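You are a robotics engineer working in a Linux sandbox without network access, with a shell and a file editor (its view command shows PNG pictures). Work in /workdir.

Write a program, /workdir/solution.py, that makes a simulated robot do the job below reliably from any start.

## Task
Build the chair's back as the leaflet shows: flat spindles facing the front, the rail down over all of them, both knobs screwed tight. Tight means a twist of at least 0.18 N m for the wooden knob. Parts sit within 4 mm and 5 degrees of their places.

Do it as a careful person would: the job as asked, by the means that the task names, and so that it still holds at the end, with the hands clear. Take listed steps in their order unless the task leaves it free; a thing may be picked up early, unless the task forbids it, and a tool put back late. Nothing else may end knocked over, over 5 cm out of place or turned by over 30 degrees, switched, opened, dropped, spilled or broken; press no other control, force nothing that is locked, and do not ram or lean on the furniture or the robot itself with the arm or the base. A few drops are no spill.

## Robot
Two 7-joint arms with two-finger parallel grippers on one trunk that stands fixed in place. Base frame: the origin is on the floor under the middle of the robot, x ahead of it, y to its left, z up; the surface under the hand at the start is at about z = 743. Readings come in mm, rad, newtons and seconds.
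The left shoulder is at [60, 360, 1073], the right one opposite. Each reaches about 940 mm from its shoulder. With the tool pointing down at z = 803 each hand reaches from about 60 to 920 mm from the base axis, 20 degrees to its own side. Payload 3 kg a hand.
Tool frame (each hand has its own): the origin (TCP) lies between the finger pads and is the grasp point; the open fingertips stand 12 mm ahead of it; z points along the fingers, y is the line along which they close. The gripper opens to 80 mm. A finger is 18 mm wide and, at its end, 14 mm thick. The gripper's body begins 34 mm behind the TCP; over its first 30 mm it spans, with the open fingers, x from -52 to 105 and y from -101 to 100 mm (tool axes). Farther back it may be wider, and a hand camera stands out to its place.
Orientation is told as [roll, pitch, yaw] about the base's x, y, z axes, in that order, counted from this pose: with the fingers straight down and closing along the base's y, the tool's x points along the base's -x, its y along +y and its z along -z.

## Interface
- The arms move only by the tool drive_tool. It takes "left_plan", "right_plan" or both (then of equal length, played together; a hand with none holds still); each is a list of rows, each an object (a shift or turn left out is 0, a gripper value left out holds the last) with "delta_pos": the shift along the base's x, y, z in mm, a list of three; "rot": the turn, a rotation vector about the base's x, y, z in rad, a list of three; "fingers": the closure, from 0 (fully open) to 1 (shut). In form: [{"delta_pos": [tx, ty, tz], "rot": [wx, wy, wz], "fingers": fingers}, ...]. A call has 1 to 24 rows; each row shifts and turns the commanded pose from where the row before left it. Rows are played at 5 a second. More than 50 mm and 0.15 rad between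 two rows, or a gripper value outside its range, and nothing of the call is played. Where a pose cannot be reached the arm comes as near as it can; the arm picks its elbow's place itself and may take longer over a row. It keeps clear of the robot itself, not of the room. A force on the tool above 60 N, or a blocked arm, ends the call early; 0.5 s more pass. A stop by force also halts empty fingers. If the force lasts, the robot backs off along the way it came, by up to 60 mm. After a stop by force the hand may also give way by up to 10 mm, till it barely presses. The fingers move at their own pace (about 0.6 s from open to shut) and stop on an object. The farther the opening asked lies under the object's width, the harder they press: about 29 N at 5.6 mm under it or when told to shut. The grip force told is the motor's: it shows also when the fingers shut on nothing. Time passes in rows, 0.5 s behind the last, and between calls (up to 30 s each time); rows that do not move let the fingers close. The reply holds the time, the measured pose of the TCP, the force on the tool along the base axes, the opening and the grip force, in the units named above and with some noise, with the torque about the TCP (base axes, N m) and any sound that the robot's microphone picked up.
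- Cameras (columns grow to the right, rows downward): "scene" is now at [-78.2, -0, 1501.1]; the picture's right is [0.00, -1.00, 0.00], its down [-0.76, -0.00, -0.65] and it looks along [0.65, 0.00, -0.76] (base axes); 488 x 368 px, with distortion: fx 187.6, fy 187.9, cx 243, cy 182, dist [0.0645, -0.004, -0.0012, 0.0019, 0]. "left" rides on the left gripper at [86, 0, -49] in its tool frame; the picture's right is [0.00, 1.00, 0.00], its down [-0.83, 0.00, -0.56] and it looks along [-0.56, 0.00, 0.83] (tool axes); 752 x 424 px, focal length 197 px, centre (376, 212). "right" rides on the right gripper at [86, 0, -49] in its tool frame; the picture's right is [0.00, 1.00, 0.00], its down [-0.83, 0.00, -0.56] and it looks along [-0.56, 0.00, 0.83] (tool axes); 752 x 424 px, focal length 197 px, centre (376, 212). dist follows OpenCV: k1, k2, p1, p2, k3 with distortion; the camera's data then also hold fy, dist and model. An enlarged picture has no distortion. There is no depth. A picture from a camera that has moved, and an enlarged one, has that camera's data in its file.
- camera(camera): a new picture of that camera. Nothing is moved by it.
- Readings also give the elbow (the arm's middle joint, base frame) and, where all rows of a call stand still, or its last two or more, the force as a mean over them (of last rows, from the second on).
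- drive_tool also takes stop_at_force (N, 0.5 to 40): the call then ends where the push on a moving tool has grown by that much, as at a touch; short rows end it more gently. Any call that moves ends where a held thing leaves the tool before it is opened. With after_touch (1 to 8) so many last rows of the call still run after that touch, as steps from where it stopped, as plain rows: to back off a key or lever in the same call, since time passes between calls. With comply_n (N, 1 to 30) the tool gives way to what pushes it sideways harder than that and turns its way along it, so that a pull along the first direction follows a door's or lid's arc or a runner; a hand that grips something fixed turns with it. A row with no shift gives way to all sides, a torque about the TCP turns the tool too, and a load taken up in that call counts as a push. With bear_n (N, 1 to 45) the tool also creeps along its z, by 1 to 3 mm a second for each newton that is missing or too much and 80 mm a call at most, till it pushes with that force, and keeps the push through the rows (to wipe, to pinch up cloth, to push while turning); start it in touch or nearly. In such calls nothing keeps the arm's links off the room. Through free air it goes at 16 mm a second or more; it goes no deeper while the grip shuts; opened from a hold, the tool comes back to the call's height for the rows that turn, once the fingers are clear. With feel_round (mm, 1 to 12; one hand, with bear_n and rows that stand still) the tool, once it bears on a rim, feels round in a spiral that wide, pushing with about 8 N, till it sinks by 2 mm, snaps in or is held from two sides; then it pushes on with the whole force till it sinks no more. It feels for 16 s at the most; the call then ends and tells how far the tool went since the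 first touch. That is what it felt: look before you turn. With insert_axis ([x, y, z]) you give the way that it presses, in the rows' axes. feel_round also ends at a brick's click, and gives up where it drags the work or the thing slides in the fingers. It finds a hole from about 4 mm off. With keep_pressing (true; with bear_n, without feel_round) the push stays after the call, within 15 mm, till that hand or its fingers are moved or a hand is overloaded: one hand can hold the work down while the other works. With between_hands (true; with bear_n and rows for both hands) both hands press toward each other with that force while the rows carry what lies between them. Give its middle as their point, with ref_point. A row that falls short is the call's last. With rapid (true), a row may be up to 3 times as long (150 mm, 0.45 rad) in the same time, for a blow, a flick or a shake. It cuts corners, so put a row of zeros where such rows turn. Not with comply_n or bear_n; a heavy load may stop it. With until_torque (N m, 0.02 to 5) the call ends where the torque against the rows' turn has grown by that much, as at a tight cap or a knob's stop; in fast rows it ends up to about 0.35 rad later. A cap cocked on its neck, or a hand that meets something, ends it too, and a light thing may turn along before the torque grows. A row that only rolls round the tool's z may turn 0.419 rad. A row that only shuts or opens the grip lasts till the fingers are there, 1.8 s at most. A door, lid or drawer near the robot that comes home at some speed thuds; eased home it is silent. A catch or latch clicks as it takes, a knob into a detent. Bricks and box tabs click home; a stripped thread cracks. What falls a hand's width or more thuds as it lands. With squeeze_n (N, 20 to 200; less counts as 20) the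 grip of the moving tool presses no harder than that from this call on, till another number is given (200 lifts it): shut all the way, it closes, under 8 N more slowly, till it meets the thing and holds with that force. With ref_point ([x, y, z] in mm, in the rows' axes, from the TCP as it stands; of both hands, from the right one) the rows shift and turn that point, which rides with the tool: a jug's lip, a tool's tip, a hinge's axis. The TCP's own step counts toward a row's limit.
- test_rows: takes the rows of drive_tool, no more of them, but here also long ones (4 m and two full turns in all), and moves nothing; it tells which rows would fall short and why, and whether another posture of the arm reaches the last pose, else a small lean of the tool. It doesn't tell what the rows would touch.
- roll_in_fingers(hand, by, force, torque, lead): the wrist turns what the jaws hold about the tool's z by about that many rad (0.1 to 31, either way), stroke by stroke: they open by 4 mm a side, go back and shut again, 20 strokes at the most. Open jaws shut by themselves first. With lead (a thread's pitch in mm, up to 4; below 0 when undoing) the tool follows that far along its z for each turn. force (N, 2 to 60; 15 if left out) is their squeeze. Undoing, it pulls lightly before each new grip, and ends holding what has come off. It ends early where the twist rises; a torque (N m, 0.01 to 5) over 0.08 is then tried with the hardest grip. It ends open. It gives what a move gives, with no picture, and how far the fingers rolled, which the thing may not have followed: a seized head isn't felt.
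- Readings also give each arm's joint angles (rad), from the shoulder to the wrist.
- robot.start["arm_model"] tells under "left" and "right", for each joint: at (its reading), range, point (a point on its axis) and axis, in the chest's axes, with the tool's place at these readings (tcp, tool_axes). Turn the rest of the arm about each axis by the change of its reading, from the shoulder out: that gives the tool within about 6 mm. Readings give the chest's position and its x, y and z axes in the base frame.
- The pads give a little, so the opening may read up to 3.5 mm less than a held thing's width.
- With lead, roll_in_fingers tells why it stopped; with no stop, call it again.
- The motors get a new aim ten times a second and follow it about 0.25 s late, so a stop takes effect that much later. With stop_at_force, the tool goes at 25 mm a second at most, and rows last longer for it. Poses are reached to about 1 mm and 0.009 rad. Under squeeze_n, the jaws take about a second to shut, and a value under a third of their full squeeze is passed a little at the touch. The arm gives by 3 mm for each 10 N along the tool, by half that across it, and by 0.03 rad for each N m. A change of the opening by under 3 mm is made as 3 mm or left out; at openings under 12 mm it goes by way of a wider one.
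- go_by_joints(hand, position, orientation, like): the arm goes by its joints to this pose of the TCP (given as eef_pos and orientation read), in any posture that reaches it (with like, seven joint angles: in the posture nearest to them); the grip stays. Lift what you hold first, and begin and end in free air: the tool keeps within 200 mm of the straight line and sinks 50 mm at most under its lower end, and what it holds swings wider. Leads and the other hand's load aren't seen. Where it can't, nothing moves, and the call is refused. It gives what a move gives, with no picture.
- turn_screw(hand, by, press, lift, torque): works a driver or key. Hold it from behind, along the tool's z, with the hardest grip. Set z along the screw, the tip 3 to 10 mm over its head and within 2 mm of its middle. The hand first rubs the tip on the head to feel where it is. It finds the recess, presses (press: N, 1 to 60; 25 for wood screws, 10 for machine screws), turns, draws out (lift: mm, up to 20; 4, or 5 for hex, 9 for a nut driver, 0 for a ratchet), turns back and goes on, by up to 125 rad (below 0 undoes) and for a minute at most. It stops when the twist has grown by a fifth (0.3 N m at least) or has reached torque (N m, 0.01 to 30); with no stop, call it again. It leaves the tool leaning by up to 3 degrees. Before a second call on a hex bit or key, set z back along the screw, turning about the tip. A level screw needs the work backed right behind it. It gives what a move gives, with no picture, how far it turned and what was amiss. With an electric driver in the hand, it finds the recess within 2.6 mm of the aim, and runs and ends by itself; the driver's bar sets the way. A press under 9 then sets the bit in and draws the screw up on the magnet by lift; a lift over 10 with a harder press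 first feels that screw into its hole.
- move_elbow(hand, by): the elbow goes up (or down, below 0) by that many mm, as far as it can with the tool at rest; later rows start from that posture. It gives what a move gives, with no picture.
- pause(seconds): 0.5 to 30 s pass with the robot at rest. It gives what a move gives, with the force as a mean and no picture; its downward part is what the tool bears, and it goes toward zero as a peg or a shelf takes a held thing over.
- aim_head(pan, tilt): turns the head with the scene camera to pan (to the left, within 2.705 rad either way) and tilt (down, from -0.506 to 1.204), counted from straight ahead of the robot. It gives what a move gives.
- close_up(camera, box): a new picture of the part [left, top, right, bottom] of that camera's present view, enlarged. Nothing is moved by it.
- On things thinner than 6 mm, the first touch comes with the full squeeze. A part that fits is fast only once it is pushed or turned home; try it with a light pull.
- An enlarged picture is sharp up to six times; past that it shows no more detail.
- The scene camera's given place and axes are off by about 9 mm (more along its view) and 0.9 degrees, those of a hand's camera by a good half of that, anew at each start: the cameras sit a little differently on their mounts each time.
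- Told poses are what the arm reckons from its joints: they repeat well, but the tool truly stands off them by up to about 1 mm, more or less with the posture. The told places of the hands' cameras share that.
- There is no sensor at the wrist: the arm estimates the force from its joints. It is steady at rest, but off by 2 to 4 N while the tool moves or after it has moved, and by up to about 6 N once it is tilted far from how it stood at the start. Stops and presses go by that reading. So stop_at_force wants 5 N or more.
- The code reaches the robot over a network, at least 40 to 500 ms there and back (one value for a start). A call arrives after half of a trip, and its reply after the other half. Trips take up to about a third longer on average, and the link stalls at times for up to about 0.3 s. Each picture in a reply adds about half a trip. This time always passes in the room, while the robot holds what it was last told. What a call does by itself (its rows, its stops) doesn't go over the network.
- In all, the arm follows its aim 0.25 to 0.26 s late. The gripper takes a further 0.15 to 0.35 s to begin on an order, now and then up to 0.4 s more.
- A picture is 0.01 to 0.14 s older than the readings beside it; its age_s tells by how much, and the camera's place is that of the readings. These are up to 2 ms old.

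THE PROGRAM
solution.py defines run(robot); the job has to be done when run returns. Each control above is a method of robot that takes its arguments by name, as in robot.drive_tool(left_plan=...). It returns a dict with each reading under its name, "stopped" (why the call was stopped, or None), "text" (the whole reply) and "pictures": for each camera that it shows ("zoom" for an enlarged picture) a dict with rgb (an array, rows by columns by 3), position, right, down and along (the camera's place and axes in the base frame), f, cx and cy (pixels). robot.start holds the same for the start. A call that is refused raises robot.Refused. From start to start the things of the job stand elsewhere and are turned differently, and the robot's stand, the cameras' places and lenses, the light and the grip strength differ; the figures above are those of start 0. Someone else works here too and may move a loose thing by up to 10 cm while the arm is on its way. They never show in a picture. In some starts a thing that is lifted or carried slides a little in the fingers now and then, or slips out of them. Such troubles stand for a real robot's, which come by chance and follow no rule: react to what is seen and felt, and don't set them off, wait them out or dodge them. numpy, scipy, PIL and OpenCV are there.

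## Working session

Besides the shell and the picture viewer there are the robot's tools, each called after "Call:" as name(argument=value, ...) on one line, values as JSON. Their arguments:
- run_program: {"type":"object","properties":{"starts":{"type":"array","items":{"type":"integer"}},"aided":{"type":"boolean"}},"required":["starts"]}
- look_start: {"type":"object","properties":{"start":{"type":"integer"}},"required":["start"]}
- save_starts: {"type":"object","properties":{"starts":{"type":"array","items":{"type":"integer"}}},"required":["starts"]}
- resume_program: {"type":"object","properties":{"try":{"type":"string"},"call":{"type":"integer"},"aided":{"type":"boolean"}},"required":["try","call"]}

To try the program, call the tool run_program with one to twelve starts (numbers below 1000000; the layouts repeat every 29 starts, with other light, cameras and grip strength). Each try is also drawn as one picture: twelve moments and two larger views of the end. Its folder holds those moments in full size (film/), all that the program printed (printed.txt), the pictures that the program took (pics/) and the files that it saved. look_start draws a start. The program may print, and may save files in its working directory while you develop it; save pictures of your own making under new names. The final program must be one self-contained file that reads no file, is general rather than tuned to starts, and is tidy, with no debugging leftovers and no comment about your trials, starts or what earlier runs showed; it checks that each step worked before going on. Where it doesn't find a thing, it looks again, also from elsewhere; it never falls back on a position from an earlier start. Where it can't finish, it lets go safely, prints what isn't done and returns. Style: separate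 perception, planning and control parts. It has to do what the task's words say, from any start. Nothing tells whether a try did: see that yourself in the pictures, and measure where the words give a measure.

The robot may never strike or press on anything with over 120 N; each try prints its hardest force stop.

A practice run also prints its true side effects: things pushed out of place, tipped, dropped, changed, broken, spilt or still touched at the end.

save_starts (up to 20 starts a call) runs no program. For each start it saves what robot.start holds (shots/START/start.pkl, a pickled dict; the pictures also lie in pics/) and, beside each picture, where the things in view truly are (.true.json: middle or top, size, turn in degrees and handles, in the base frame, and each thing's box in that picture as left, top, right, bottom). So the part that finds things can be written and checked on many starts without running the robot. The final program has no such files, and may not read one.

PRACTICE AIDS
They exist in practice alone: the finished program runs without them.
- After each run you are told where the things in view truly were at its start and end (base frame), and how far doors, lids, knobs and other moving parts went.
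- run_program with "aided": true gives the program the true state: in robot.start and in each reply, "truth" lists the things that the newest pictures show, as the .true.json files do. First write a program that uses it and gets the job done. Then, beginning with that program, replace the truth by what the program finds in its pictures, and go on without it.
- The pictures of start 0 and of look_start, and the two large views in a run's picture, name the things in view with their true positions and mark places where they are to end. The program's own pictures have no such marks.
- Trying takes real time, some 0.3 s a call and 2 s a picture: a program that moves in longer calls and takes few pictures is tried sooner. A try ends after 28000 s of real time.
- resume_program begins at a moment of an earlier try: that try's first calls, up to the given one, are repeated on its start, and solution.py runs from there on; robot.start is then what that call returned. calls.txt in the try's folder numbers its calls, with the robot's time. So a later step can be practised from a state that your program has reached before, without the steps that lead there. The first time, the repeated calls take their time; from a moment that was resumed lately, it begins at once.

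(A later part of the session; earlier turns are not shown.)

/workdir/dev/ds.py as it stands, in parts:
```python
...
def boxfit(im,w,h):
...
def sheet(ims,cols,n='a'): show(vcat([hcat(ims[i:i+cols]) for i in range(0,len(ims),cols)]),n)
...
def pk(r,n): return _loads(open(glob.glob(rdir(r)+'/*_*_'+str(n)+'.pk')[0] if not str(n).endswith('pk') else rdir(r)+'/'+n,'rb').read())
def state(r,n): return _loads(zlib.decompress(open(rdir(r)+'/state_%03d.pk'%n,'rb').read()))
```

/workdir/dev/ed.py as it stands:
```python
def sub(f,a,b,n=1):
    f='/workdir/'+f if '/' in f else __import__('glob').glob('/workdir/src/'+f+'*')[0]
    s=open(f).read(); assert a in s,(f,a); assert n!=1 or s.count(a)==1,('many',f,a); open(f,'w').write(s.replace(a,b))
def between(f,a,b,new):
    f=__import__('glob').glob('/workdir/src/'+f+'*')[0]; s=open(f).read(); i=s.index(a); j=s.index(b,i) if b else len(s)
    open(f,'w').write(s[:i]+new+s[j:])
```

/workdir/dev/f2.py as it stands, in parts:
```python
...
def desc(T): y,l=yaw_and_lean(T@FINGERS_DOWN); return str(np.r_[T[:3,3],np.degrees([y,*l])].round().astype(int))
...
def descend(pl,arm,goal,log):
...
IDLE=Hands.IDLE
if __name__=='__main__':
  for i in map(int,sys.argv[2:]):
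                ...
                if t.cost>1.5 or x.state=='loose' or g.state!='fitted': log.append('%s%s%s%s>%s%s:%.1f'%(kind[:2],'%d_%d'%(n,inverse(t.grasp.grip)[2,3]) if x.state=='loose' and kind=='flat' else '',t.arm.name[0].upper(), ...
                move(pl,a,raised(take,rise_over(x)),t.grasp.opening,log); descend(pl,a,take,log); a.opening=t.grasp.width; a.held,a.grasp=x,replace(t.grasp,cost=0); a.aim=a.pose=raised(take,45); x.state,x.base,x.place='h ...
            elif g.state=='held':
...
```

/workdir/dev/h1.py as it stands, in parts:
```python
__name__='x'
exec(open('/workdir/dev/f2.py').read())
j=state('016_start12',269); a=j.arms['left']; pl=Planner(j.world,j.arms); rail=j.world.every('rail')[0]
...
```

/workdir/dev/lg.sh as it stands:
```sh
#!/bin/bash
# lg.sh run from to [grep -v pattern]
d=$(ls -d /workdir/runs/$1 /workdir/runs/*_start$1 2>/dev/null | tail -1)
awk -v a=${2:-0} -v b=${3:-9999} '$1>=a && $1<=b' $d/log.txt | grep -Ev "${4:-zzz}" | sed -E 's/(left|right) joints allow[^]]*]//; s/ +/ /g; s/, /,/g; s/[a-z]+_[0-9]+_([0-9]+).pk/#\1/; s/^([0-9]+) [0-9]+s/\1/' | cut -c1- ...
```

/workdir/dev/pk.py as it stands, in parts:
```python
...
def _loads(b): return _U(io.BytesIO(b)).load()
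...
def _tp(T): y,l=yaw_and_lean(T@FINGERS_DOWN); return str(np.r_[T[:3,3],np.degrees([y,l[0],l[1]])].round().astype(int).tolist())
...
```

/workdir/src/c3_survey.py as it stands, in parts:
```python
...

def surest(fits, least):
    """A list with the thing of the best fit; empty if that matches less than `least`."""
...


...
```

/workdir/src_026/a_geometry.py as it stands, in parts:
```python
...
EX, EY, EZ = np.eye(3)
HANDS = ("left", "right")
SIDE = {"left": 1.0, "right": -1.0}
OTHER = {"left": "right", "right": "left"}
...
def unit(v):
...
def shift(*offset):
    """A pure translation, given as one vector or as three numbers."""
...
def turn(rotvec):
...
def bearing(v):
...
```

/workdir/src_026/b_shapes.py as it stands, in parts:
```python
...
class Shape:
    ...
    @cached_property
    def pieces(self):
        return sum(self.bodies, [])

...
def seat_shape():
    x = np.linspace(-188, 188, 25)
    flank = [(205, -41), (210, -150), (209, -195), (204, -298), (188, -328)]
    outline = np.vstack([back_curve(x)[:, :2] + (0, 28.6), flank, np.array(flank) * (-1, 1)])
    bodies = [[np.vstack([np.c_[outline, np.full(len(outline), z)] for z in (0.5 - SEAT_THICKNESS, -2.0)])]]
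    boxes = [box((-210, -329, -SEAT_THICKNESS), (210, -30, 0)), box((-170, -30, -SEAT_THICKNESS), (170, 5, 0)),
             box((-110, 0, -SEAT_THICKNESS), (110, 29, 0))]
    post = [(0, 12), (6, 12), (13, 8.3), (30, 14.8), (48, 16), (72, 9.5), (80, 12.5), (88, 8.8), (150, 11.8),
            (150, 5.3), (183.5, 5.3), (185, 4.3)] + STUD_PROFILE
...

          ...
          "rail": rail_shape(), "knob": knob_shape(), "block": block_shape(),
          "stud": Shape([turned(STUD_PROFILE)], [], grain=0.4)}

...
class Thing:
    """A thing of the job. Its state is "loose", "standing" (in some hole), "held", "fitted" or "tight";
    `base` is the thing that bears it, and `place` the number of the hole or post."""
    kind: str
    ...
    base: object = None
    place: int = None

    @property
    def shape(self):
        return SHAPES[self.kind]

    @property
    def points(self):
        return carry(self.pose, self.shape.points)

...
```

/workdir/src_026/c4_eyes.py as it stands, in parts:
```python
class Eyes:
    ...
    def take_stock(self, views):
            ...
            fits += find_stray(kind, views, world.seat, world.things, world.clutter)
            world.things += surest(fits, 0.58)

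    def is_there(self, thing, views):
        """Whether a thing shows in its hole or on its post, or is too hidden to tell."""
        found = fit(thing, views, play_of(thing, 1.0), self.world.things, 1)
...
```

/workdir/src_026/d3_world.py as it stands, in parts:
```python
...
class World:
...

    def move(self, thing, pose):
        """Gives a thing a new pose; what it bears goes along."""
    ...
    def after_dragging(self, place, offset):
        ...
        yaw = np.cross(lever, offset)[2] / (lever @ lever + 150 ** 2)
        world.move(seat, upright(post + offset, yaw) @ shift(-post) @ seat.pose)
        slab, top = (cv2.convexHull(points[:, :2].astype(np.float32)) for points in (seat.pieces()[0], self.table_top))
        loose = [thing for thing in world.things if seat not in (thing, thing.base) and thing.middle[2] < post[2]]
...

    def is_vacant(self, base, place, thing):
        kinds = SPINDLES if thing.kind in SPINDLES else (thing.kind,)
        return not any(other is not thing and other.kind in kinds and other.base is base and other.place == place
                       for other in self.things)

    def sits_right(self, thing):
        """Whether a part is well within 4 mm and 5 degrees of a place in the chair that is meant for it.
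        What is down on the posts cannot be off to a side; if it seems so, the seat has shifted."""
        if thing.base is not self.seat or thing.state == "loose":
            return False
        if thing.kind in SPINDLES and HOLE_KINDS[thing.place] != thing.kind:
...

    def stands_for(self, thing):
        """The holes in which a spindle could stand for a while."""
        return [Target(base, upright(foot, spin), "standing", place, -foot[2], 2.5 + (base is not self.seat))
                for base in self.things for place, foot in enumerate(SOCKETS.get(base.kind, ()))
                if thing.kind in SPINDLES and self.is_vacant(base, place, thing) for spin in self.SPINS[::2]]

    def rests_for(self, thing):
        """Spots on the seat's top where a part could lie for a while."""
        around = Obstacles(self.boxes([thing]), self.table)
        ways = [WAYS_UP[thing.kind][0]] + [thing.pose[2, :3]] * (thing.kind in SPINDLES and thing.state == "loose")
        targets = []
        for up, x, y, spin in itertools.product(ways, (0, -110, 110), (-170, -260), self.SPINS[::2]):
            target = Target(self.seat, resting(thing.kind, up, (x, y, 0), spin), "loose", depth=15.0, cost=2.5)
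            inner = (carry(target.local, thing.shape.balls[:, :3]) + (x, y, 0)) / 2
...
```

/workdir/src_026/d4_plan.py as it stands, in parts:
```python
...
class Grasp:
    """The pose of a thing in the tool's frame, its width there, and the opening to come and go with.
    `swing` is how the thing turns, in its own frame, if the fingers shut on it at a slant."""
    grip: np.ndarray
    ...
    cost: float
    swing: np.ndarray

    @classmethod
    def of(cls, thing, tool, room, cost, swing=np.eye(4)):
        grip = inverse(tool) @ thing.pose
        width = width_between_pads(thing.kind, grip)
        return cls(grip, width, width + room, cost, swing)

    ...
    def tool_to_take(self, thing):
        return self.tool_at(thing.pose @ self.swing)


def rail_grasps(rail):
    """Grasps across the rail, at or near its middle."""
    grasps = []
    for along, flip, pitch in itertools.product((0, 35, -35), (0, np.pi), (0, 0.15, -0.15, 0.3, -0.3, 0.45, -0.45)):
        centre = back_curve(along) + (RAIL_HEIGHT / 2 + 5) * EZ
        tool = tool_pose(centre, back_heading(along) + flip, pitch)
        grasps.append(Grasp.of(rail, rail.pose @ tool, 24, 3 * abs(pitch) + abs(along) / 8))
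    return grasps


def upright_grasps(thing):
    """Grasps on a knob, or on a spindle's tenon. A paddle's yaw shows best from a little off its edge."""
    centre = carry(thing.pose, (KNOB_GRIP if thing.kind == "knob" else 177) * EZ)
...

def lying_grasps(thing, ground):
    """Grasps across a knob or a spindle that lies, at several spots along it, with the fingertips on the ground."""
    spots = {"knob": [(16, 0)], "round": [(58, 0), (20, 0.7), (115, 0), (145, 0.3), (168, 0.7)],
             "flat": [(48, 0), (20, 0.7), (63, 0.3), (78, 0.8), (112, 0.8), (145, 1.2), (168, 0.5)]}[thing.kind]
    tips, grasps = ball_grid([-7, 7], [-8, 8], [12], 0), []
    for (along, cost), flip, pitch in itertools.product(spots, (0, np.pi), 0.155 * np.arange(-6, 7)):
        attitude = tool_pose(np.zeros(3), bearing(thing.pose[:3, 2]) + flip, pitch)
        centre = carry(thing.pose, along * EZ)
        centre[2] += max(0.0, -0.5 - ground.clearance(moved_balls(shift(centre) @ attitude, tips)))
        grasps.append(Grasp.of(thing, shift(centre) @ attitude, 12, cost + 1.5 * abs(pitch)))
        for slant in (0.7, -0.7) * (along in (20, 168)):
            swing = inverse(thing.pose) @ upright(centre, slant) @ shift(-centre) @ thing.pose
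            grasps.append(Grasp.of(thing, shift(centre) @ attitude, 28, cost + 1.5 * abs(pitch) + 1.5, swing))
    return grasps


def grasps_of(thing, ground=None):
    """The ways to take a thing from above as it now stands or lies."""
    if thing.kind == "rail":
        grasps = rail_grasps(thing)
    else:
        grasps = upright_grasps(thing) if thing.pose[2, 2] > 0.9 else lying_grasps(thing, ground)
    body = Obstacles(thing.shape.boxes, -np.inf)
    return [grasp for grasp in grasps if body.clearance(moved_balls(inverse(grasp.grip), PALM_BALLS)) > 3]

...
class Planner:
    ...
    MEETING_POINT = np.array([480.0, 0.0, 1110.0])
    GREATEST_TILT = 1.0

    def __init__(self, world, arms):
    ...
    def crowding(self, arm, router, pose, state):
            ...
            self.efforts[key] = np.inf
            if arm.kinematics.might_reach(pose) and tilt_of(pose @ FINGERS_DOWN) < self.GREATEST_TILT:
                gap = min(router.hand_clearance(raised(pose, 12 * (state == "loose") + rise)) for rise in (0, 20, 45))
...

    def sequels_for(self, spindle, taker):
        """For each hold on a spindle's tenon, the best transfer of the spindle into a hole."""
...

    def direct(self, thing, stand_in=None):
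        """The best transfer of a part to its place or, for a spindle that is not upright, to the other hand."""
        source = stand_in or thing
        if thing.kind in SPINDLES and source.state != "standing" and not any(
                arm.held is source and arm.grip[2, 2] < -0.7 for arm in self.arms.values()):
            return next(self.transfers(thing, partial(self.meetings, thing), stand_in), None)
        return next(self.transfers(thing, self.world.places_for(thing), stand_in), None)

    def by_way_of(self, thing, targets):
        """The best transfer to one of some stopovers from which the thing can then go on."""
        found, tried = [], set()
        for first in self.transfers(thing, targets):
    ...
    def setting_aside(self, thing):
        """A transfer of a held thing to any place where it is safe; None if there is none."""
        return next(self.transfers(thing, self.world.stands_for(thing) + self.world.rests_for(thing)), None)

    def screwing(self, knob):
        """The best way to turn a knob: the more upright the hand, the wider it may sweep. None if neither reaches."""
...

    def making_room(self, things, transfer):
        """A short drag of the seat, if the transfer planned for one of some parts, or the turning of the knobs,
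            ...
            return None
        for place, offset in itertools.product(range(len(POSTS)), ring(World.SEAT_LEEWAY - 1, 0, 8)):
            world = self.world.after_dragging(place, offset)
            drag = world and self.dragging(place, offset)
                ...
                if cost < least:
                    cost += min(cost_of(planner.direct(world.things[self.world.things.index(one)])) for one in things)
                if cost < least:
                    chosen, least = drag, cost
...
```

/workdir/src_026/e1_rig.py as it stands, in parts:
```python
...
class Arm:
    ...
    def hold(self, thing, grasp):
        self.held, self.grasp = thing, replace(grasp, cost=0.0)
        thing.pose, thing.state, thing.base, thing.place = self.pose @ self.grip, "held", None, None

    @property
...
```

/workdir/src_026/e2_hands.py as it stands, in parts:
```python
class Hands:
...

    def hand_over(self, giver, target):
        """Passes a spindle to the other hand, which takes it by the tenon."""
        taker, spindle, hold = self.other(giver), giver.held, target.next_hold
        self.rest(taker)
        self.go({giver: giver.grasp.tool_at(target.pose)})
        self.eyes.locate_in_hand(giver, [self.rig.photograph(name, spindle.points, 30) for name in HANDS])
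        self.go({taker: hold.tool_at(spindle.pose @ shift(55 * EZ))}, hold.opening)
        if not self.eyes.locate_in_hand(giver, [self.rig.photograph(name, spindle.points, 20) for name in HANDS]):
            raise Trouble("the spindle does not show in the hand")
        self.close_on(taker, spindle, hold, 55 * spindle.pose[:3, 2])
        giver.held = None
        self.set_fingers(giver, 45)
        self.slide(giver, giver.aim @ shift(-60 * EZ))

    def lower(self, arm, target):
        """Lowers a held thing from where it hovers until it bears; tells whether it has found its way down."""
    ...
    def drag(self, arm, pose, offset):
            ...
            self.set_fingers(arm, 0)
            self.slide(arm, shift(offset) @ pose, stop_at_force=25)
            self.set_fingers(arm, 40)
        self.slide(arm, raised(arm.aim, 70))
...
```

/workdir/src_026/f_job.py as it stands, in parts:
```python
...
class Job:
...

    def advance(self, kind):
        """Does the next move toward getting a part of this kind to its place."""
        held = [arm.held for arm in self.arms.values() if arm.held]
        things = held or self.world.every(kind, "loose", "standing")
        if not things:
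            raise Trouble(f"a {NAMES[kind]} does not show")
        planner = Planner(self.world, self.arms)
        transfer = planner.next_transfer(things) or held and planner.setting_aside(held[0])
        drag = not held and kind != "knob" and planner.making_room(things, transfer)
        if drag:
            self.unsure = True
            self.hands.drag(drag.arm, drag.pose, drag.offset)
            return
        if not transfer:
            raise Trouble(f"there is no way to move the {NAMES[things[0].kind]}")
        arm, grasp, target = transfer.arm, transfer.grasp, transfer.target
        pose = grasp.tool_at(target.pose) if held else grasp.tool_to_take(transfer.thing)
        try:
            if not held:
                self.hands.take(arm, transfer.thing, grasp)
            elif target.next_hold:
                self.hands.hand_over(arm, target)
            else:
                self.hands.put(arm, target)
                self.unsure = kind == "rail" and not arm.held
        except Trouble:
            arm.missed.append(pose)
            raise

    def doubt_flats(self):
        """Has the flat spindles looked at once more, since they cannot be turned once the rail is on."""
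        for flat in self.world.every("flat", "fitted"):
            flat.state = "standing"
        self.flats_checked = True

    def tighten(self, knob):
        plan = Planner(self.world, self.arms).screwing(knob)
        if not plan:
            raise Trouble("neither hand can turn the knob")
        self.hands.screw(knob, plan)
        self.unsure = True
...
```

```bash
cd /workdir && cat > /tmp/e.py <<'EOF'
exec(open('/workdir/dev/ed.py').read())
# things
sub('b_','''    `base` is the thing that bears it, and `place` the number of the hole or post."""''','''    `base` is the thing that bears it, and `place` the number of the hole or post. `claims` are the holes,
    each as its base's kind and its number, that have to be empty for a hand to get at it where it has fallen."""''')
sub('b_','''    place: int = None

''','''    place: int = None
    claims: tuple = ()

''')
sub('e1','''        thing.pose, thing.state, thing.base, thing.place = self.pose @ self.grip, "held", None, None
''','''        thing.pose, thing.state = self.pose @ self.grip, "held"
        thing.base, thing.place, thing.claims = None, None, ()
''')
sub('b_','''    def pieces(self):
        return [carry(self.pose, piece)''','''    @property
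    def hole(self):
        """The hole that a spindle stands in; None for everything else."""
        return (self.base.kind, self.place) if self.kind in SPINDLES and self.place is not None else None

    def pieces(self):
        return [carry(self.pose, piece)''')
# world
sub('d3','''    def move(self, thing, pose):''','''    def claimed(self):
        return [hole for thing in self.things for hole in thing.claims]

    def urgent(self):
        """The spindles that stand in the way to a fallen part or, once they are gone, that part."""
        in_the_way = [thing for thing in self.things if thing.hole in self.claimed()]
        return in_the_way or [thing for thing in self.things if thing.claims]

    def move(self, thing, pose):''')
sub('d3','''        world.move(seat, upright(post + offset, yaw) @ shift(-post) @ seat.pose)
''','''        for thing in world.things:
            if thing.base is None and thing.points[:, 2].min() > post[2] - 5:
                thing.base = seat
        world.move(seat, upright(post + offset, yaw) @ shift(-post) @ seat.pose)
''')
between('d3','    def is_vacant','    def sits_right','''    def is_vacant(self, base, place, thing):
        if thing.kind in SPINDLES:
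            return (base.kind, place) not in self.claimed() + [one.hole for one in self.things if one is not thing]
        return not any(other is not thing and other.place == place for other in self.every(thing.kind))

''')
sub('d3','''        if thing.base is not self.seat or thing.state == "loose":
            return False''','''        if thing.base is not self.seat or thing.state == "loose" or thing.hole in self.claimed():
            return False''')
between('d3','    def stands_for','    def rests_for','''    def stands_for(self, thing):
        """The holes in which a spindle could stand for a while; a round one keeps out of the flat ones' holes."""
        return [Target(base, upright(foot, spin), "standing", place, -foot[2], 2.5 + (base is not self.seat))
                for base in self.things for place, foot in enumerate(SOCKETS.get(base.kind, ()))
                if thing.kind in SPINDLES and self.is_vacant(base, place, thing)
                and (base.kind, HOLE_KINDS[place], thing.kind) != ("seat", "flat", "round") for spin in self.SPINS[::2]]

    def perches(self):
        """Spots on top of the rail, where a hand has room to lean as far as it takes to stand a fallen knob up."""
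        return [Target(self.seat, upright(back_curve(x) + KNOB_SEAT * EZ, spin), "loose", depth=15.0)
                for x in (0, -70, 70) for spin in self.SPINS]

''')
sub('d3','''        ways = [WAYS_UP[thing.kind][0]] + [thing.pose[2, :3]] * (thing.kind in SPINDLES and thing.state == "loose")
''','''        ways = [WAYS_UP[thing.kind][0]] + [thing.pose[2, :3]] * bool(abs(thing.pose[2, 2]) < 0.35)
''')
# planner
between('d4','    def direct','    def by_way_of','''    def direct(self, thing, stand_in=None):
        """The best transfer of a part to its place or, if it is not upright, to where it can be taken from its top."""
        source = stand_in or thing
        grips = [arm.grip for arm in self.arms.values() if arm.held is source]
        if grips[0][2, 2] < -0.75 if grips else source.pose[2, 2] > 0.9:
            targets = self.world.places_for(thing)
        else:
            targets = self.world.perches() if thing.kind == "knob" else partial(self.meetings, thing)
        return next(self.transfers(thing, targets, stand_in), None)

''')
sub('d4','''        """A transfer of a held thing to any place where it is safe; None if there is none."""
        return next(self.transfers(thing, self.world.stands_for(thing) + self.world.rests_for(thing)), None)
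''','''        """A transfer of a thing to a place where it is safe, to a hole if that can be; None if there is none."""
        plans = (self.transfers(thing, spots(thing)) for spots in (self.world.stands_for, self.world.rests_for))
        return next(itertools.chain.from_iterable(plans), None)

    def clearing(self, thing):
        """The holes that a hand needs empty to take a fallen part, if it is worth moving spindles out of them."""
        world, taken = copy(self.world), {other.hole for other in self.world.things}
        world.things = [other for other in world.things if not other.hole]
        planner, options = Planner(world, self.arms), []
        columns = {(base.kind, place): Obstacles([rod(16, 0, 189, carry(base.pose, foot))], -np.inf)
                   for base in world.things for place, foot in enumerate(SOCKETS.get(base.kind, ()))}
        for arm, grasp in itertools.product(self.arms.values(), grasps_of(thing, planner.obstacles(thing))):
            router, pose = planner.router(arm, grasp.opening, thing), grasp.tool_to_take(thing)
            cost = grasp.cost + planner.crowding(arm, router, pose, thing.state)
            if cost < np.inf and router.strain_above(pose, rise_over(thing)) < np.inf:
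                way = np.vstack([moved_balls(raised(pose, rise), router.body) for rise in range(0, 100, 20)]
                                + [arm.kinematics.balls(router.postures(pose)[0])])
                holes = tuple(hole for hole, column in columns.items() if column.clearance(way) < 3)
                options.append((cost + 2 * router.strain(pose) + 2 * len(taken.intersection(holes)), holes))
        holes = min(options, default=(0, ()))[1]
        return holes if taken.intersection(holes) else ()
''')
sub('d4','''    for (along, cost), flip, pitch in itertools.product(spots, (0, np.pi), 0.155 * np.arange(-6, 7)):
        attitude = tool_pose(np.zeros(3), bearing(thing.pose[:3, 2]) + flip, pitch)
        centre = carry(thing.pose, along * EZ)
        centre[2] += max(0.0, -0.5 - ground.clearance(moved_balls(shift(centre) @ attitude, tips)))
        grasps.append(Grasp.of(thing, shift(centre) @ attitude, 12, cost + 1.5 * abs(pitch)))
        for slant in (0.7, -0.7) * (along in (20, 168)):
            swing = inverse(thing.pose) @ upright(centre, slant) @ shift(-centre) @ thing.pose
            grasps.append(Grasp.of(thing, shift(centre) @ attitude, 28, cost + 1.5 * abs(pitch) + 1.5, swing))
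''','''    spins = World.SPINS[::2 if thing.kind == "knob" else 12]
    for (along, cost), spin, pitch in itertools.product(spots, spins, 0.155 * np.arange(-6, 7)):
        tool = tool_pose(carry(thing.pose, along * EZ), bearing(thing.pose[:3, 2]) + spin, pitch)
        tool = raised(tool, max(0.0, -0.5 - ground.clearance(moved_balls(tool, tips))))
        cost += 1.5 * abs(pitch) + 2 * abs(np.sin(2 * spin))
        grasps.append(Grasp.of(thing, tool, 12, cost))
        for slant in (0.7, -0.7) * (along in (20, 168)):
            swung = [upright(tool[:3, 3], share * slant) @ shift(-tool[:3, 3]) @ thing.pose for share in (0.3, 0.6, 1)]
            if all(ground.clearance(moved_balls(raised(pose, 8), thing.shape.balls)) > 0 for pose in swung):
                grasps.append(Grasp.of(thing, tool, 28, cost + 1.5, inverse(thing.pose) @ swung[-1]))
''')
# job
between('f_','    def advance(self, kind):','    def doubt_flats','''    def advance(self, kind):
        """Does the next move toward getting a part of this kind to its place."""
        held = [arm.held for arm in self.arms.values() if arm.held]
        urgent = held or self.world.urgent()
        things = urgent or self.world.every(kind, "loose", "standing")
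        if not things:
            raise Trouble(f"a {NAMES[kind]} does not show")
        planner = Planner(self.world, self.arms)
        transfer = planner.next_transfer(things) or cheapest(map(planner.setting_aside, urgent))
        if held or kind == "knob" or not self.make_room(planner, things, transfer):
            if not transfer:
                raise Trouble(f"there is no way to move the {NAMES[things[0].kind]}")
            self.carry_on(transfer)

    def make_room(self, planner, things, transfer):
        """Has spindles moved aside, or drags the seat, if that helps where a transfer is hard; tells whether it did."""
        for thing in things:
            claims = thing.state == "loose" and cost_of(transfer) > 10 and planner.clearing(thing)
            if claims:
                thing.claims = claims
                return True
        drag = planner.making_room(things, transfer)
        if drag:
            self.unsure = True
            self.hands.drag(drag.arm, drag.pose, drag.offset)
        return bool(drag)

    def carry_on(self, transfer):
        """Does the next half of a transfer: takes its thing, or brings it to its target."""
        arm, grasp, target = transfer.arm, transfer.grasp, transfer.target
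        pose = grasp.tool_at(target.pose) if arm.held else grasp.tool_to_take(transfer.thing)
        try:
            if not arm.held:
                self.hands.take(arm, transfer.thing, grasp)
            elif target.next_hold:
                self.hands.hand_over(arm, target)
            else:
                self.hands.put(arm, target)
                self.unsure = transfer.thing.kind == "rail" and not arm.held
        except Trouble:
            arm.missed.append(pose)
            raise

''')
EOF
python3 /tmp/e.py
cat > dev/i4.py <<'EOF'
"""Plays the job's decisions from a saved state, with ideal hands."""
src=open('/workdir/dev/f2.py').read(); exec(src[:src.index("if __name__")])
class Ideal:
    def __init__(s,j): s.j=j; s.w=j.world; s.arms=j.arms; s.log=[]
    def P(s): return Planner(s.w,s.arms)
    def clear(s,arm):
        o=s.arms[OTHER[arm.name]]
        if gap_between(o.aim,IDLE[o.name])[0]>1: move(s.P(),o,IDLE[o.name],80,s.log)
    def take(s,a,x,g):
        if s.w.sits_right(x): x.state='fitted'; return
        s.clear(a); take=g.tool_to_take(x); pl=s.P()
        s.log.append('|%s%s%s%s'%(x.kind[:2],x.hole[0][0]+str(x.hole[1]) if x.hole else '@%d'%inverse(g.grip)[0 if x.kind=='rail' else 2,3],a.name[0].upper(),'p%.0f'%(10*tilt_of(take@FINGERS_DOWN)) if tilt_of(take@FINGERS_DOWN)>.1 else ''))
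        move(pl,a,raised(take,rise_over(x)),g.opening,s.log); descend(pl,a,take,s.log); a.opening=g.width; a.aim=a.pose=raised(take,45); a.hold(x,g)
    def hand_over(s,a,g):
        b=s.arms[OTHER[a.name]]; x=a.held; pl=s.P(); s.clear(a); move(pl,a,a.grasp.tool_at(g.pose),a.grasp.width,s.log); x.pose=g.pose
        move(pl,b,g.next_hold.tool_at(g.pose@shift(55*EZ)),g.next_hold.opening,s.log); a.held=None; b.aim=b.pose=g.next_hold.tool_at(g.pose); b.hold(x,g.next_hold); a.aim=a.pose=a.aim@shift(-60*EZ); s.log.append('h'); b.opening=g.next_hold.width; a.opening=a.grasp.width+33
        if os.environ.get('V'): s.log.append('\n meet '+desc(a.aim)+desc(b.aim)+str(x.pose[:3,0])+'\n')
    def put(s,a,g):
        x=a.held; s.clear(a); pl=s.P(); move(pl,a,g.lookout(x.kind,a.grasp),a.grasp.width,s.log); descend(pl,a,a.grasp.tool_at(g.pose),s.log); a.opening=a.grasp.opening; a.held=None; a.aim=a.pose=raised(a.grasp.tool_at(g.pose),50)
        x.pose,x.state,x.base,x.place=g.pose,g.state,g.base,g.place; t=tilt_of(a.pose@FINGERS_DOWN); s.log.append(g.state[0]+g.base.kind[0]+str(g.place if g.place is not None else '')+('p%.0f'%(10*t) if t>.1 else ''))
    def drag(s,a,pose,offset):
        place=int(carry(inverse(s.w.seat.pose),pose[:3,3])[0]>0)
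        for x,y in zip(s.w.things,s.w.after_dragging(place,offset).things): x.pose=y.pose
        s.log.append('DRAG')
    def screw(s,k,plan): k.state='tight'
def play(j,until=None):
    j.hands=h=Ideal(j); t0=time.time(); ok='OK'
    try:
        for n in range(80):
            j.unsure=False
            if until and until() or not j.step(): break
        else: ok='LOOP'
    except Trouble as t: ok='FAIL '+str(t)[-12:]
    return ok+' %.0fs '%(time.time()-t0)+' '.join(h.log)
if __name__=='__main__':
    for a in sys.argv[1:]:
        r,n=a.split(':'); print(a,play(state(r,int(n))),flush=True)
EOF
export OMP_NUM_THREADS=1 OPENBLAS_NUM_THREADS=1
timeout 570 python3 dev/i4.py 026_start10:152 026_start27:387 026_start18:559 > /tmp/a.txt 2>&1 &
timeout 570 python3 dev/i4.py 025_start3:239 025_start19:565 025_start16:420 025_start5:482 > /tmp/b.txt 2>&1; wait; cat /tmp/a.txt /tmp/b.txt
```

```text
026_start10:152 FAIL flat spindle 4s 
026_start27:387 OK 107s |ros2R fs0 |ros4R sb0 |fls3R sb4 |fls5R sb5 |ro@144Rp2 lsp2 |flb4R fs5 |flb5R fs3 |ro@114L h (-0.6^0>-0.4) fs4 |rob0R fs2 |ra@0R fs0 |kn@18L fs1 (-0.9^0>-0.4) |kn@18Rp5 (-0.6^60>0.0) fs0p5
026_start18:559 FAIL ound spindle 8s 
025_start3:239 OK 164s |ros2R (1.0^60>0.0) sb6 |ros4R sb2 |fls1R sb5 |fls3R sb4 |ra@0R ls |flb4R fs1 |flb5R NOROUTE fs3 |rob2R fs2 |rob6R fs4 |ra@0R fs0 (-1.0^0>-0.3) |kn@18L fs1 |kn@18Lp3 fs0p3
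025_start19:565 OK 2s |kn@16Lp8 (0.9^60>0.0) lsp9 |kn@18Rp6 fs0p6
025_start16:420 FAIL ove the knob 1s 
025_start5:482 OK 9s |kn@18Lp3 lsp3 (-0.7^0>-0.3) |kn@18Rp3 fs1p3
```

```bash
cd /workdir && cat > dev/i5.py <<'EOF'
exec(open('/workdir/dev/ds.py').read())
for a in sys.argv[1:]:
    r,n,kind=a.split(':'); j=state(r,int(n)); w=j.world; k=w.every(kind,'loose')[0]; print(a,k.pose[:3,3],k.pose[:3,2],carry(inverse(w.seat.pose),carry(k.pose,[[0,0,0],[0,0,188 if kind in SPINDLES else 28]])).ravel())
    if kind!='knob': print(Planner(w,j.arms).clearing(k)); w.things=[t for t in w.things if not t.hole]
    p=Planner(w,j.arms); R=[]
    for g in grasps_of(k,p.obstacles(k)):
        T=g.tool_to_take(k); o=p.obstacles(k); ro=p.router(j.arms['left'],g.opening,k)
        c=(o.clearance(moved_balls(T,PALM_BALLS)),min(ro.hand_clearance(raised(T,12+h)) for h in (0,20,45))); R.append((min(c),c,T,g))
    for m,c,T,g in sorted(R,key=lambda x:-x[0])[:5]: print('  ',np.array(c),_tp(T),'at %.0f'%inverse(g.grip)[2,3],g.opening,np.array([p.router(a,g.opening,k).strain_above(T,rise_over(k)) for a in j.arms.values()]))
EOF
python3 dev/i5.py 026_start10:152:flat 026_start18:559:round 025_start16:420:knob
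```

```text
026_start10:152:flat [ 533.13 -125.54  756.85] [1.   0.05 0.  ] [  75.34   59.1   -28.03 -111.69   40.11  -27.62]
()
   [-0.62 -1.63] [553, -125, 764, -177, 0, 36] at 20 23.6 [ inf 0.56]
   [-1.37 -1.73] [553, -125, 764, 3, 0, -27] at 20 23.6 [ inf 0.36]
   [ 4.47 -1.73] [553, -125, 764, -177, 0, 27] at 20 23.6 [ inf 0.17]
   [ 8.24 -1.85] [553, -125, 764, 3, 0, -18] at 20 23.6 [inf  0.]
   [ 8.24 -1.85] [553, -125, 764, -177, 0, 18] at 20 23.6 [inf  0.]
026_start18:559:round [ 555.27 -199.39  793.6 ] [ 0.29  0.96 -0.04] [113.8  -92.85  11.54 -41.51  12.83   4.22]
()
   [40.   11.66] [604, -39, 795, 73, 0, 18] at 168 21.200629257129364 [ inf 0.66]
   [39.03 11.66] [572, -144, 795, 73, 0, 18] at 58 30.44756609614894 [0.27 0.  ]
   [15.09 11.66] [572, -144, 795, -107, 0, -18] at 58 30.44756609614894 [ 0. inf]
   [17.63 11.66] [561, -180, 795, 73, 0, 18] at 20 24.077585983772924 [0.41 0.  ]
   [40.   11.66] [589, -90, 795, -107, 0, 18] at 115 23.17086330038035 [0.   0.66]
025_start16:420:knob [463.55   3.41 754.69] [-0.67  0.73 -0.12] [-178.47   -6.65  -17.83 -194.42   16.13  -21.17]
   [0.87 0.95] [453, 15, 753, 132, 0, 53] at 16 42.0 [inf  0.]
   [-0.47 -0.06] [453, 15, 753, -18, 0, -27] at 16 42.0 [0.61  inf]
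   [-0.47  2.95] [453, 15, 753, -48, 0, -27] at 16 42.0 [0.68  inf]
   [ 0.87 -1.31] [453, 15, 753, 162, 0, 53] at 16 42.0 [1.08 0.  ]
   [-2.28 -2.28] [453, 15, 753, -18, 0, -18] at 16 42.0 [0.76  inf]
```

```bash
cd /workdir && cat > /tmp/e.py <<'EOF'
exec(open('/workdir/dev/ed.py').read())
sub('b_','''    boxes = [box((-210, -329, -SEAT_THICKNESS), (210, -30, 0)), box((-170, -30, -SEAT_THICKNESS), (170, 5, 0)),
             box((-110, 0, -SEAT_THICKNESS), (110, 29, 0))]
''','''    boxes = [box((-210, -329, -SEAT_THICKNESS), (210, -36, 0))] + [
        box((-40, -70, -SEAT_THICKNESS), (40, 0, 0), 0, upright(back_curve(x) + 28.6 * EY, back_heading(x)))
        for x in 75.0 * np.arange(-2, 3)]
''')
sub('b_','''    x = np.linspace(-188, 188, 25)
    flank = [(205, -41), (210, -150), (209, -195), (204, -298), (188, -328)]
    outline = np.vstack([back_curve(x)[:, :2] + (0, 28.6), flank, np.array(flank) * (-1, 1)])
''','''    rear = back_curve(np.linspace(-188, 188, 25)) + 28.6 * EY
    flank = [(205, -41), (210, -150), (209, -195), (204, -298), (188, -328)]
    outline = np.vstack([rear[:, :2], flank, np.array(flank) * (-1, 1)])
''')
between('d4','def lying_grasps','def grasps_of','''def lying_grasps(thing, ground):
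    """Grasps across a knob or a spindle that lies, at several spots along it, with the fingertips on the ground.

    For tight spots, some are a little off to one side, or at a slant near an end."""
    spots = {"knob": [(16, 0)], "round": [(58, 0), (20, 0.7), (115, 0), (145, 0.3), (168, 0.7)],
             "flat": [(48, 0), (20, 0.7), (63, 0.3), (78, 0.8), (112, 0.8), (145, 1.2), (168, 0.5)]}[thing.kind]
    spins, back = (World.SPINS[::2], 4.0) if thing.kind == "knob" else ((0, np.pi), 0.0)
    tips, grasps = ball_grid([-7, 7], [-8, 8], [12], 0), []
    for (along, cost), spin, pitch in itertools.product(spots, spins, 0.155 * np.arange(-6, 7)):
        centre = carry(thing.pose, along * EZ)
        tool = tool_pose(centre, bearing(thing.pose[:3, 2]) + spin, pitch) @ shift(-back * EZ)
        tool = raised(tool, max(0.0, -0.5 - ground.clearance(moved_balls(tool, tips))))
        cost += 1.5 * abs(pitch) + 2 * abs(np.sin(2 * spin))
        grasps.append(Grasp.of(thing, tool, 12, cost))
        nudges = [(shift(3.5 * side * tool[:3, 1]), 12) for side in (1, -1)]
        nudges += [(upright(centre, 0.7 * side) @ shift(-centre), 28) for side in (1, -1) if along in (20, 168)]
        for nudge, room in nudges:
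            way = np.linspace(*(moved_balls(pose, thing.shape.balls) for pose in (thing.pose, nudge @ thing.pose)), 5)
            if ground.clearance(np.vstack(way[1:]) + (0, 0, 8, 0)) > -3:
                grasps.append(Grasp.of(thing, tool, room, cost + 1.5, inverse(thing.pose) @ nudge @ thing.pose))
    return grasps


''')
sub('d4','''`swing` is how the thing turns, in its own frame, if the fingers shut on it at a slant."""''','''`nudge` is how the thing moves, in its own frame, as the fingers shut on it."""''')
sub('d4','    swing: np.ndarray','    nudge: np.ndarray')
sub('d4','room, cost, swing=np.eye(4)','room, cost, nudge=np.eye(4)')
sub('d4','width + room, cost, swing)','width + room, cost, nudge)')
sub('d4','thing.pose @ self.swing','thing.pose @ self.nudge')
sub('d4','''        for place, offset in itertools.product(range(len(POSTS)), ring(World.SEAT_LEEWAY - 1, 0, 8)):
''','''        offsets = ring(World.SEAT_LEEWAY - 1, 0, 8) + (self.world.seat_home - self.world.seat.middle) * (1, 1, 0)
        for place, offset in itertools.product(range(len(POSTS)), offsets):
''')
sub('d4','''                    cost += min(cost_of(planner.direct(world.things[self.world.things.index(one)])) for one in things)
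''','''                    cost += min(planner.effort_for(world.things[self.world.things.index(one)]) for one in things)
''')
sub('d4','''    def making_room(self, things, transfer):''','''    def effort_for(self, thing):
        """How hard it is to get a part on its way, if need be with spindles moved aside first."""
        cost = cost_of(self.direct(thing))
        return 20.0 if cost == np.inf and thing.state == "loose" and self.clearing(thing) else cost

    def making_room(self, things, transfer):''')
sub('e2','''            self.slide(arm, shift(offset) @ pose, stop_at_force=25)
''','''            if self.slide(arm, shift(offset) @ pose, stop_at_force=25) and np.linalg.norm(arm.force[:2]) < 15:
                self.slide(arm, shift(offset) @ pose, stop_at_force=25)
''')
sub('dev/f2.py','t.grasp.swing','t.grasp.nudge')
EOF
python3 /tmp/e.py; dev/lg.sh 026_start10 121 129 'true|J '
export OMP_NUM_THREADS=1 OPENBLAS_NUM_THREADS=1
cat > /tmp/t.py <<'EOF'
exec(open('/workdir/dev/ds.py').read())
j=state('026_start18',559); w=j.world; k=w.every('round','loose')[0]; p=Planner(w,j.arms)
t=p.setting_aside(k); print(t and (t.cost,_tp(t.grasp.tool_to_take(k))),p.clearing(k),[len(p.sequels_for(k,a)) for a in j.arms.values()],len(w.rests_for(k)))
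EOF
timeout 570 python3 dev/i4.py 026_start10:152  > /tmp/a.txt 2>&1 &
(python3 /tmp/t.py; timeout 500 python3 dev/i4.py 025_start16:420 026_start18:559) > /tmp/b.txt 2>&1; wait; cat /tmp/a.txt /tmp/b.txt
```

```text
121 locate flat True 0.91/89 [-0.1,0.0,0.1,-0.1,0.1,0.2] #16
121 -> fitted [688.9,-74.8,760.3,178.2,0.2]
121 DRAG right [424,-34,958,90,0,0] [30. 30. 0.]
123 locate seat True 0.85/428 [-0.1,-0.1,0.3,0.0,0.0,0.0] #17
125 . stop r[423,-34,958,90,0,0] z958.2 o39.6 F[-1,0,0] T0.24 
126 . r[424,-34,959,90,0,0] z958.6 o11.0 F[0,-1,0] T0.35 
127 . stop r[436,-19,958,90,0,1] z958.0 o11.0 F[3,4,-1] T0.07 stopped in row 1 (right hand): the force on the tool changed by as much as was asked; the commanded pose now lies on the row's l
128 . r[436,-19,958,90,0,1] z958.0 o40.0 F[-1,-1,-1] T0.19 
129 resync r [3.2,-0.3,-0.7,-0.1,-0.6,-0.0]
026_start10:152 OK 183s |rob3R ss0 |fls3R sb0 |fl@20Rp3 h fs5 |flb0R fs3 |rob4R fs4 |rob5R fs2 |rob6R fs6 |ra@0L fs0 |kn@18L fs1 |kn@18Lp5 fs0p5
None () [15, 15] 144
025_start16:420 OK 4s |kn@18Rp9 NORIGHT0.4 lsp8 |kn@18Lp6 fs1p6
026_start18:559 OK 134s DRAG (-0.9^0>-0.3) |ros6R fs0 |fls5R sb6 |ro@57Rp2 NOROUTE h (0.5^60>0.0) ss6p3 (-0.8^0>-0.3) |flb6R fs5 |ra@0L fs0 |kn@18L fs0 |kn@18Lp5 fs1p5
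```

```bash
cd /workdir && cat > /tmp/e.py <<'EOF'
exec(open('/workdir/dev/ed.py').read())
between('d3','    def stands_for','    def perches','''    def stands_for(self, thing):
        """The holes in which a spindle could stand for a while: the block's and, once it is its turn, the seat's."""
        bases = self.every("block") + [self.seat] * (thing.kind == self.next_kind())
        return [Target(base, upright(foot, spin), "standing", place, -foot[2], 2.5 + (base is not self.seat))
                for base in bases for place, foot in enumerate(SOCKETS[base.kind])
                if thing.kind in SPINDLES and self.is_vacant(base, place, thing) for spin in self.SPINS[::2]]

''')
between('d4','    def clearing','    def screwing(','''    def clearing(self, thing):
        """The holes that a hand needs empty to take a fallen part, if it is worth moving spindles out of them."""
        world, taken = copy(self.world), {other.hole for other in self.world.things}
        world.things = [other for other in world.things if not other.hole]
        planner, rests = Planner(world, self.arms), world.rests_for(thing)
        columns = {(base.kind, place): Obstacles([rod(16, 0, 189, carry(base.pose, foot))], -np.inf)
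                   for base in world.things for place, foot in enumerate(SOCKETS.get(base.kind, ()))}
        chosen, least = (), np.inf
        for arm, grasp in itertools.product(self.arms.values(), grasps_of(thing, planner.obstacles(thing))):
            router, pose = planner.router(arm, grasp.opening, thing), grasp.tool_to_take(thing)
            cost = grasp.cost + planner.crowding(arm, router, pose, thing.state)
            if cost < least and router.strain_above(pose, rise_over(thing)) < np.inf:
                way = np.vstack([moved_balls(raised(pose, rise), router.body) for rise in range(0, 100, 20)]
                                + [arm.kinematics.balls(router.postures(pose)[0])])
                holes = tuple(hole for hole, column in columns.items() if column.clearance(way) < 3)
                cost += 2 * router.strain(pose) + 2 * len(taken.intersection(holes))
                if cost < least and any(self.transfers(thing, rests, holds=[(arm, grasp)])):
                    chosen, least = holes, cost
        return chosen if taken.intersection(chosen) else ()

''')
# rail in any attitude
between('d4','def rail_grasps','def upright_grasps','''def rail_grasps(rail):
    """Grasps across the rail, at or near its middle, from the face that is up."""
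    quarters = round(np.arctan2(-rail.pose[2, 1], rail.pose[2, 2]) / (np.pi / 2))
    grasps = []
    for along, flip, pitch in itertools.product((0, 35, -35), (0, np.pi), (0, 0.15, -0.15, 0.3, -0.3, 0.45, -0.45)):
        face = upright(back_curve(along) + RAIL_HEIGHT / 2 * EZ, back_heading(along)) @ turn(quarters * np.pi / 2 * EX)
        tool = face @ tool_pose((0 if quarters % 2 else 5) * EZ, flip, pitch)
        grasps.append(Grasp.of(rail, rail.pose @ tool, 24, 3 * abs(pitch) + abs(along) / 8))
    return grasps


''')
between('d4','    def sequels_for','    def direct','''    def sequels_for(self, thing, taker):
        """For each hold on a spindle's tenon or on the rail's top, the best transfer to where it stays upright."""
        if (id(thing), taker.name) not in self.sequels:
            stopovers = self.world.rests_for if thing.kind == "rail" else self.world.stands_for
            model = Thing(thing.kind, np.eye(4))
            targets = self.world.places_for(thing) + [one for one in stopovers(thing) if one.local[2, 2] > 0.9]
            grasps = [grasp for grasp in grasps_of(model)
                      if thing.kind == "rail" or np.isclose(grasp.grip[1, 0], (0.5, 1.0)).any()]
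            self.sequels[id(thing), taker.name] = list(filter(None, (
                next(self.transfers(thing, targets, holds=[(taker, grasp)]), None) for grasp in grasps)))
        return self.sequels[id(thing), taker.name]

    def meetings(self, thing, giver, grasp):
        """Poses in the air at which the other hand can take over, by its top, a thing that is held otherwise."""
        taker, giving = self.arms[OTHER[giver.name]], inverse(grasp.grip)
        hand = Obstacles(moved_boxes(giving, hand_boxes(grasp.opening) + [CAMERA_BOX]), -np.inf)
        spins, targets = (0, np.pi) if thing.kind in SPINDLES else (0,), []
        for sequel, spin in itertools.product(self.sequels_for(thing, taker), spins):
            hold = replace(sequel.grasp, grip=sequel.grasp.grip @ turn(spin * EZ))
            router, taking = self.router(taker, hold.opening, thing), inverse(hold.grip)
            if hand.clearance(moved_balls(taking, router.body)) < 30 or not -0.7 < giving[:3, 2] @ taking[:3, 2] < 0.35:
                continue
            across, up = unit(SIDE[taker.name] * (giving - taking)[:3, 2]), -unit((giving + taking)[:3, 2])
            pair = shift((giving + taking)[:3, 3] / 2)
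            pair[:3, :3] = np.c_[np.cross(across, up), across, up]
            for yaw in (0, 0.4, -0.4):
                pose = upright(self.MEETING_POINT, yaw) @ inverse(pair)
                lowest = carry(pose, thing.shape.balls[:, :3])[:, 2].min() - self.world.seat.pose[2, 3]
                pose = raised(pose, max(0.0, STUD_HEIGHT + 30 - lowest))
                cost = sequel.cost + abs(yaw) + self.crowding(taker, router, pose @ taking, "held")
                targets.append(Target(self.world.seat, inverse(self.world.seat.pose) @ pose, "held",
                                      cost=cost + 2 * router.strain(pose @ taking), next_hold=hold))
        return targets

''')
sub('d4','''tilt_of(pose @ FINGERS_DOWN) < self.GREATEST_TILT:''','''tilt_of(pose @ FINGERS_DOWN) < (1.2 if state == "held" else 1.0):''')
sub('d4','''    GREATEST_TILT = 1.0
''','')
between('e2','    def hand_over','    def lower','''    def hand_over(self, giver, target):
        """Passes a spindle or the rail to the other hand, which takes it by its top."""
        taker, thing, hold = self.other(giver), giver.held, target.next_hold
        self.rest(taker)
        self.go({giver: giver.grasp.tool_at(target.pose)})
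        self.eyes.locate_in_hand(giver, [self.rig.photograph(name, thing.points, 30) for name in HANDS])
        self.go({taker: hold.tool_at(thing.pose @ shift(55 * EZ))}, hold.opening)
        if not self.eyes.locate_in_hand(giver, [self.rig.photograph(name, thing.points, 20) for name in HANDS]):
            raise Trouble(f"the {NAMES[thing.kind]} does not show in the hand")
        self.close_on(taker, thing, hold, 55 * thing.pose[:3, 2])
        giver.held = None
        self.set_fingers(giver, giver.grasp.width + 33)
        self.slide(giver, giver.aim @ shift(-60 * EZ))

''')
EOF
python3 /tmp/e.py; grep -n "mouths" src/*.py | cut -c1-170
cat > /tmp/t.py <<'EOF'
exec(open('/workdir/dev/ds.py').read())
ims=[]
for r,k,n in (('025_start13',43,244),('025_start20',42,222),('025_start21',42,231)):
    _,views,w=pk(r,k); rail=state(r,n).world.every('rail')[0]; print(len(views),rail.pose[:3,:3].T.ravel())
    for v in views[:2]+views[3:5]:
        im=np.clip(v.rgb,0,255).astype(np.uint8); P=v.project(rail.points); lo=np.maximum(P.min(0)-15,0).astype(int); hi=(P.max(0)+15).astype(int); im=im[lo[1]:hi[1],lo[0]:hi[0]]; ims.append(boxfit(im if v.camera=='scene' else im[::-1,::-1],330,220))
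sheet(ims,4)
EOF
python3 /tmp/t.py
```

```text
src/b_shapes.py:41:    """For the cameras: bodies made of convex pieces, and hole mouths, traced every `grain` mm.
src/b_shapes.py:46:    mouths: list = field(default_factory=list)
src/b_shapes.py:145:    return Shape(bodies, boxes, mouths=[(at, HOLE_RADIUS) for at in HOLES], grain=3.5)
src/b_shapes.py:165:    mouths = [(foot + BLOCK_DEPTH * EZ, HOLE_RADIUS) for foot in SOCKETS["block"]]
src/b_shapes.py:166:    return Shape([[corners(low, high)]], [box(low, high)], mouths=mouths)
src/c2_fit.py:53:    """The visible silhouette and hole mouths of a thing; None if next to nothing of it is in view."""
src/c2_fit.py:63:    for centre, radius in thing.shape.mouths:
src/c3_survey.py:97:        busy += pieces + [carry(thing.pose, centre + ring(radius)) for centre, radius in thing.shape.mouths]
5 [ 0.09  1.    0.   -1.    0.09  0.    0.    0.    1.  ]
5 [-0.85  0.52 -0.02  0.02 -0.01 -1.   -0.52 -0.85  0.  ]
5 [ 0.36  0.93  0.02  0.01  0.02 -1.   -0.93  0.36 -0.  ]
```

View /workdir/view/a.png

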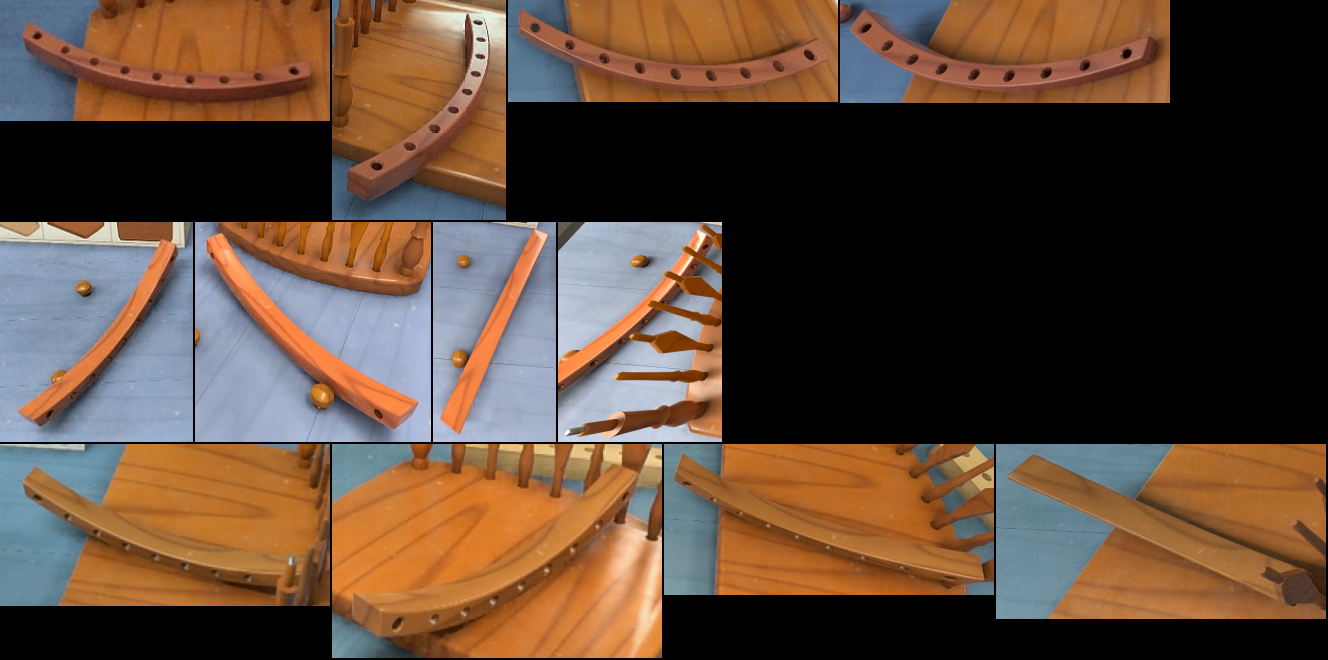

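```bash
cd /workdir && cat > /tmp/e.py <<'EOF'
exec(open('/workdir/dev/ed.py').read())
sub('b_','''          "stud": Shape([turned(STUD_PROFILE)], [], grain=0.4)}''','''          "stud": Shape([turned(STUD_PROFILE)], [], grain=0.4),
          "underside": Shape([], [], mouths=[(at, 5.5) for at in HOLES])}''')
sub('c3','''def surest(fits, least):''','''def facing_right(rail, views, others):
    """The rail's pose or that pose turned over, which differ only in the side that the spindles' holes are on."""
    def evidence(pose):
        found = fit(Thing("underside", pose @ turn(np.pi * EY)), views, Play(pose, (3, 0.5, 0.5), (0, 0, 0)), others, 1)
        return (found.match - 0.45) * found.count

    return max(rail.pose, rail.pose @ shift(RAIL_HEIGHT * EZ) @ turn(np.pi * EY), key=evidence)


def surest(fits, least):''')
sub('c4','''            world.things += surest(fits, 0.58)
''','''            world.things += surest(fits, 0.58)
        for rail in world.every("rail", "loose"):
            rail.pose = facing_right(rail, views, [thing for thing in world.things if thing is not rail])
''')
EOF
python3 /tmp/e.py
cat > /tmp/t.py <<'EOF'
exec(open('/workdir/dev/ds.py').read())
_f=fit
def fit(*a):
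    r=_f(*a)
    if a[0].kind=='underside': L.append('%.2f/%d'%(r.match,r.count))
    return r
if sys.argv[1]=='a':
  for r,k,n in (('025_start13',43,244),('025_start20',42,222),('025_start21',42,231),('025_start3',43,239),('025_start16',42,219),('025_start5',46,268)):
    _,views,w=pk(r,k); w=state(r,n).world; rail=w.every('rail')[0]; L=[]
    for m in (3,5): p=facing_right(rail,views[:m],[t for t in w.things if t is not rail])
    print(r,L,p is rail.pose)
else:
  for d in sorted(glob.glob('runs/02[0256]*')):
    _,views,w=pk(d[5:],2); L=[]; w=_loads(zlib.decompress(open(sorted(glob.glob(d+'/state_*'))[2],'rb').read())).world
    for rail in w.every('rail'): facing_right(rail,views,[t for t in w.things if t is not rail])
    print(L[1:],end=' ',flush=True)
EOF
python3 /tmp/t.py a > /tmp/a.txt 2>&1 & python3 /tmp/t.py b; wait; echo; cat /tmp/a.txt
```

```text
['0.23/829'] ['0.22/831'] ['0.22/849'] ['0.23/892'] ['0.20/829'] ['0.20/840'] ['0.18/796'] ['0.22/754'] ['0.20/846'] ['0.20/823'] ['0.21/828'] ['0.21/817'] ['0.19/876'] ['0.20/807'] ['0.17/858'] ['0.26/839'] ['0.19/855'] ['0.24/777'] ['0.21/804'] [] ['0.19/839'] ['0.22/828'] ['0.23/824'] ['0.22/871'] ['0.21/806'] ['0.20/839'] ['0.27/796'] ['0.17/743'] ['0.20/836'] ['0.19/823'] ['0.21/816'] ['0.19/808'] ['0.21/868'] ['0.21/856'] ['0.21/823'] ['0.18/832'] 
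025_start13 ['0.00/0', '0.84/472', '0.00/0', '0.72/867'] False
025_start20 ['0.28/149', '0.55/232', '0.28/149', '0.58/370'] False
025_start21 ['0.00/0', '0.60/289', '0.00/0', '0.62/442'] False
025_start3 ['0.00/0', '0.18/285', '0.00/0', '0.14/504'] True
025_start16 ['0.00/0', '0.25/415', '0.00/0', '0.24/812'] True
025_start5 ['0.00/0', '0.25/377', '0.00/0', '0.22/642'] True
```

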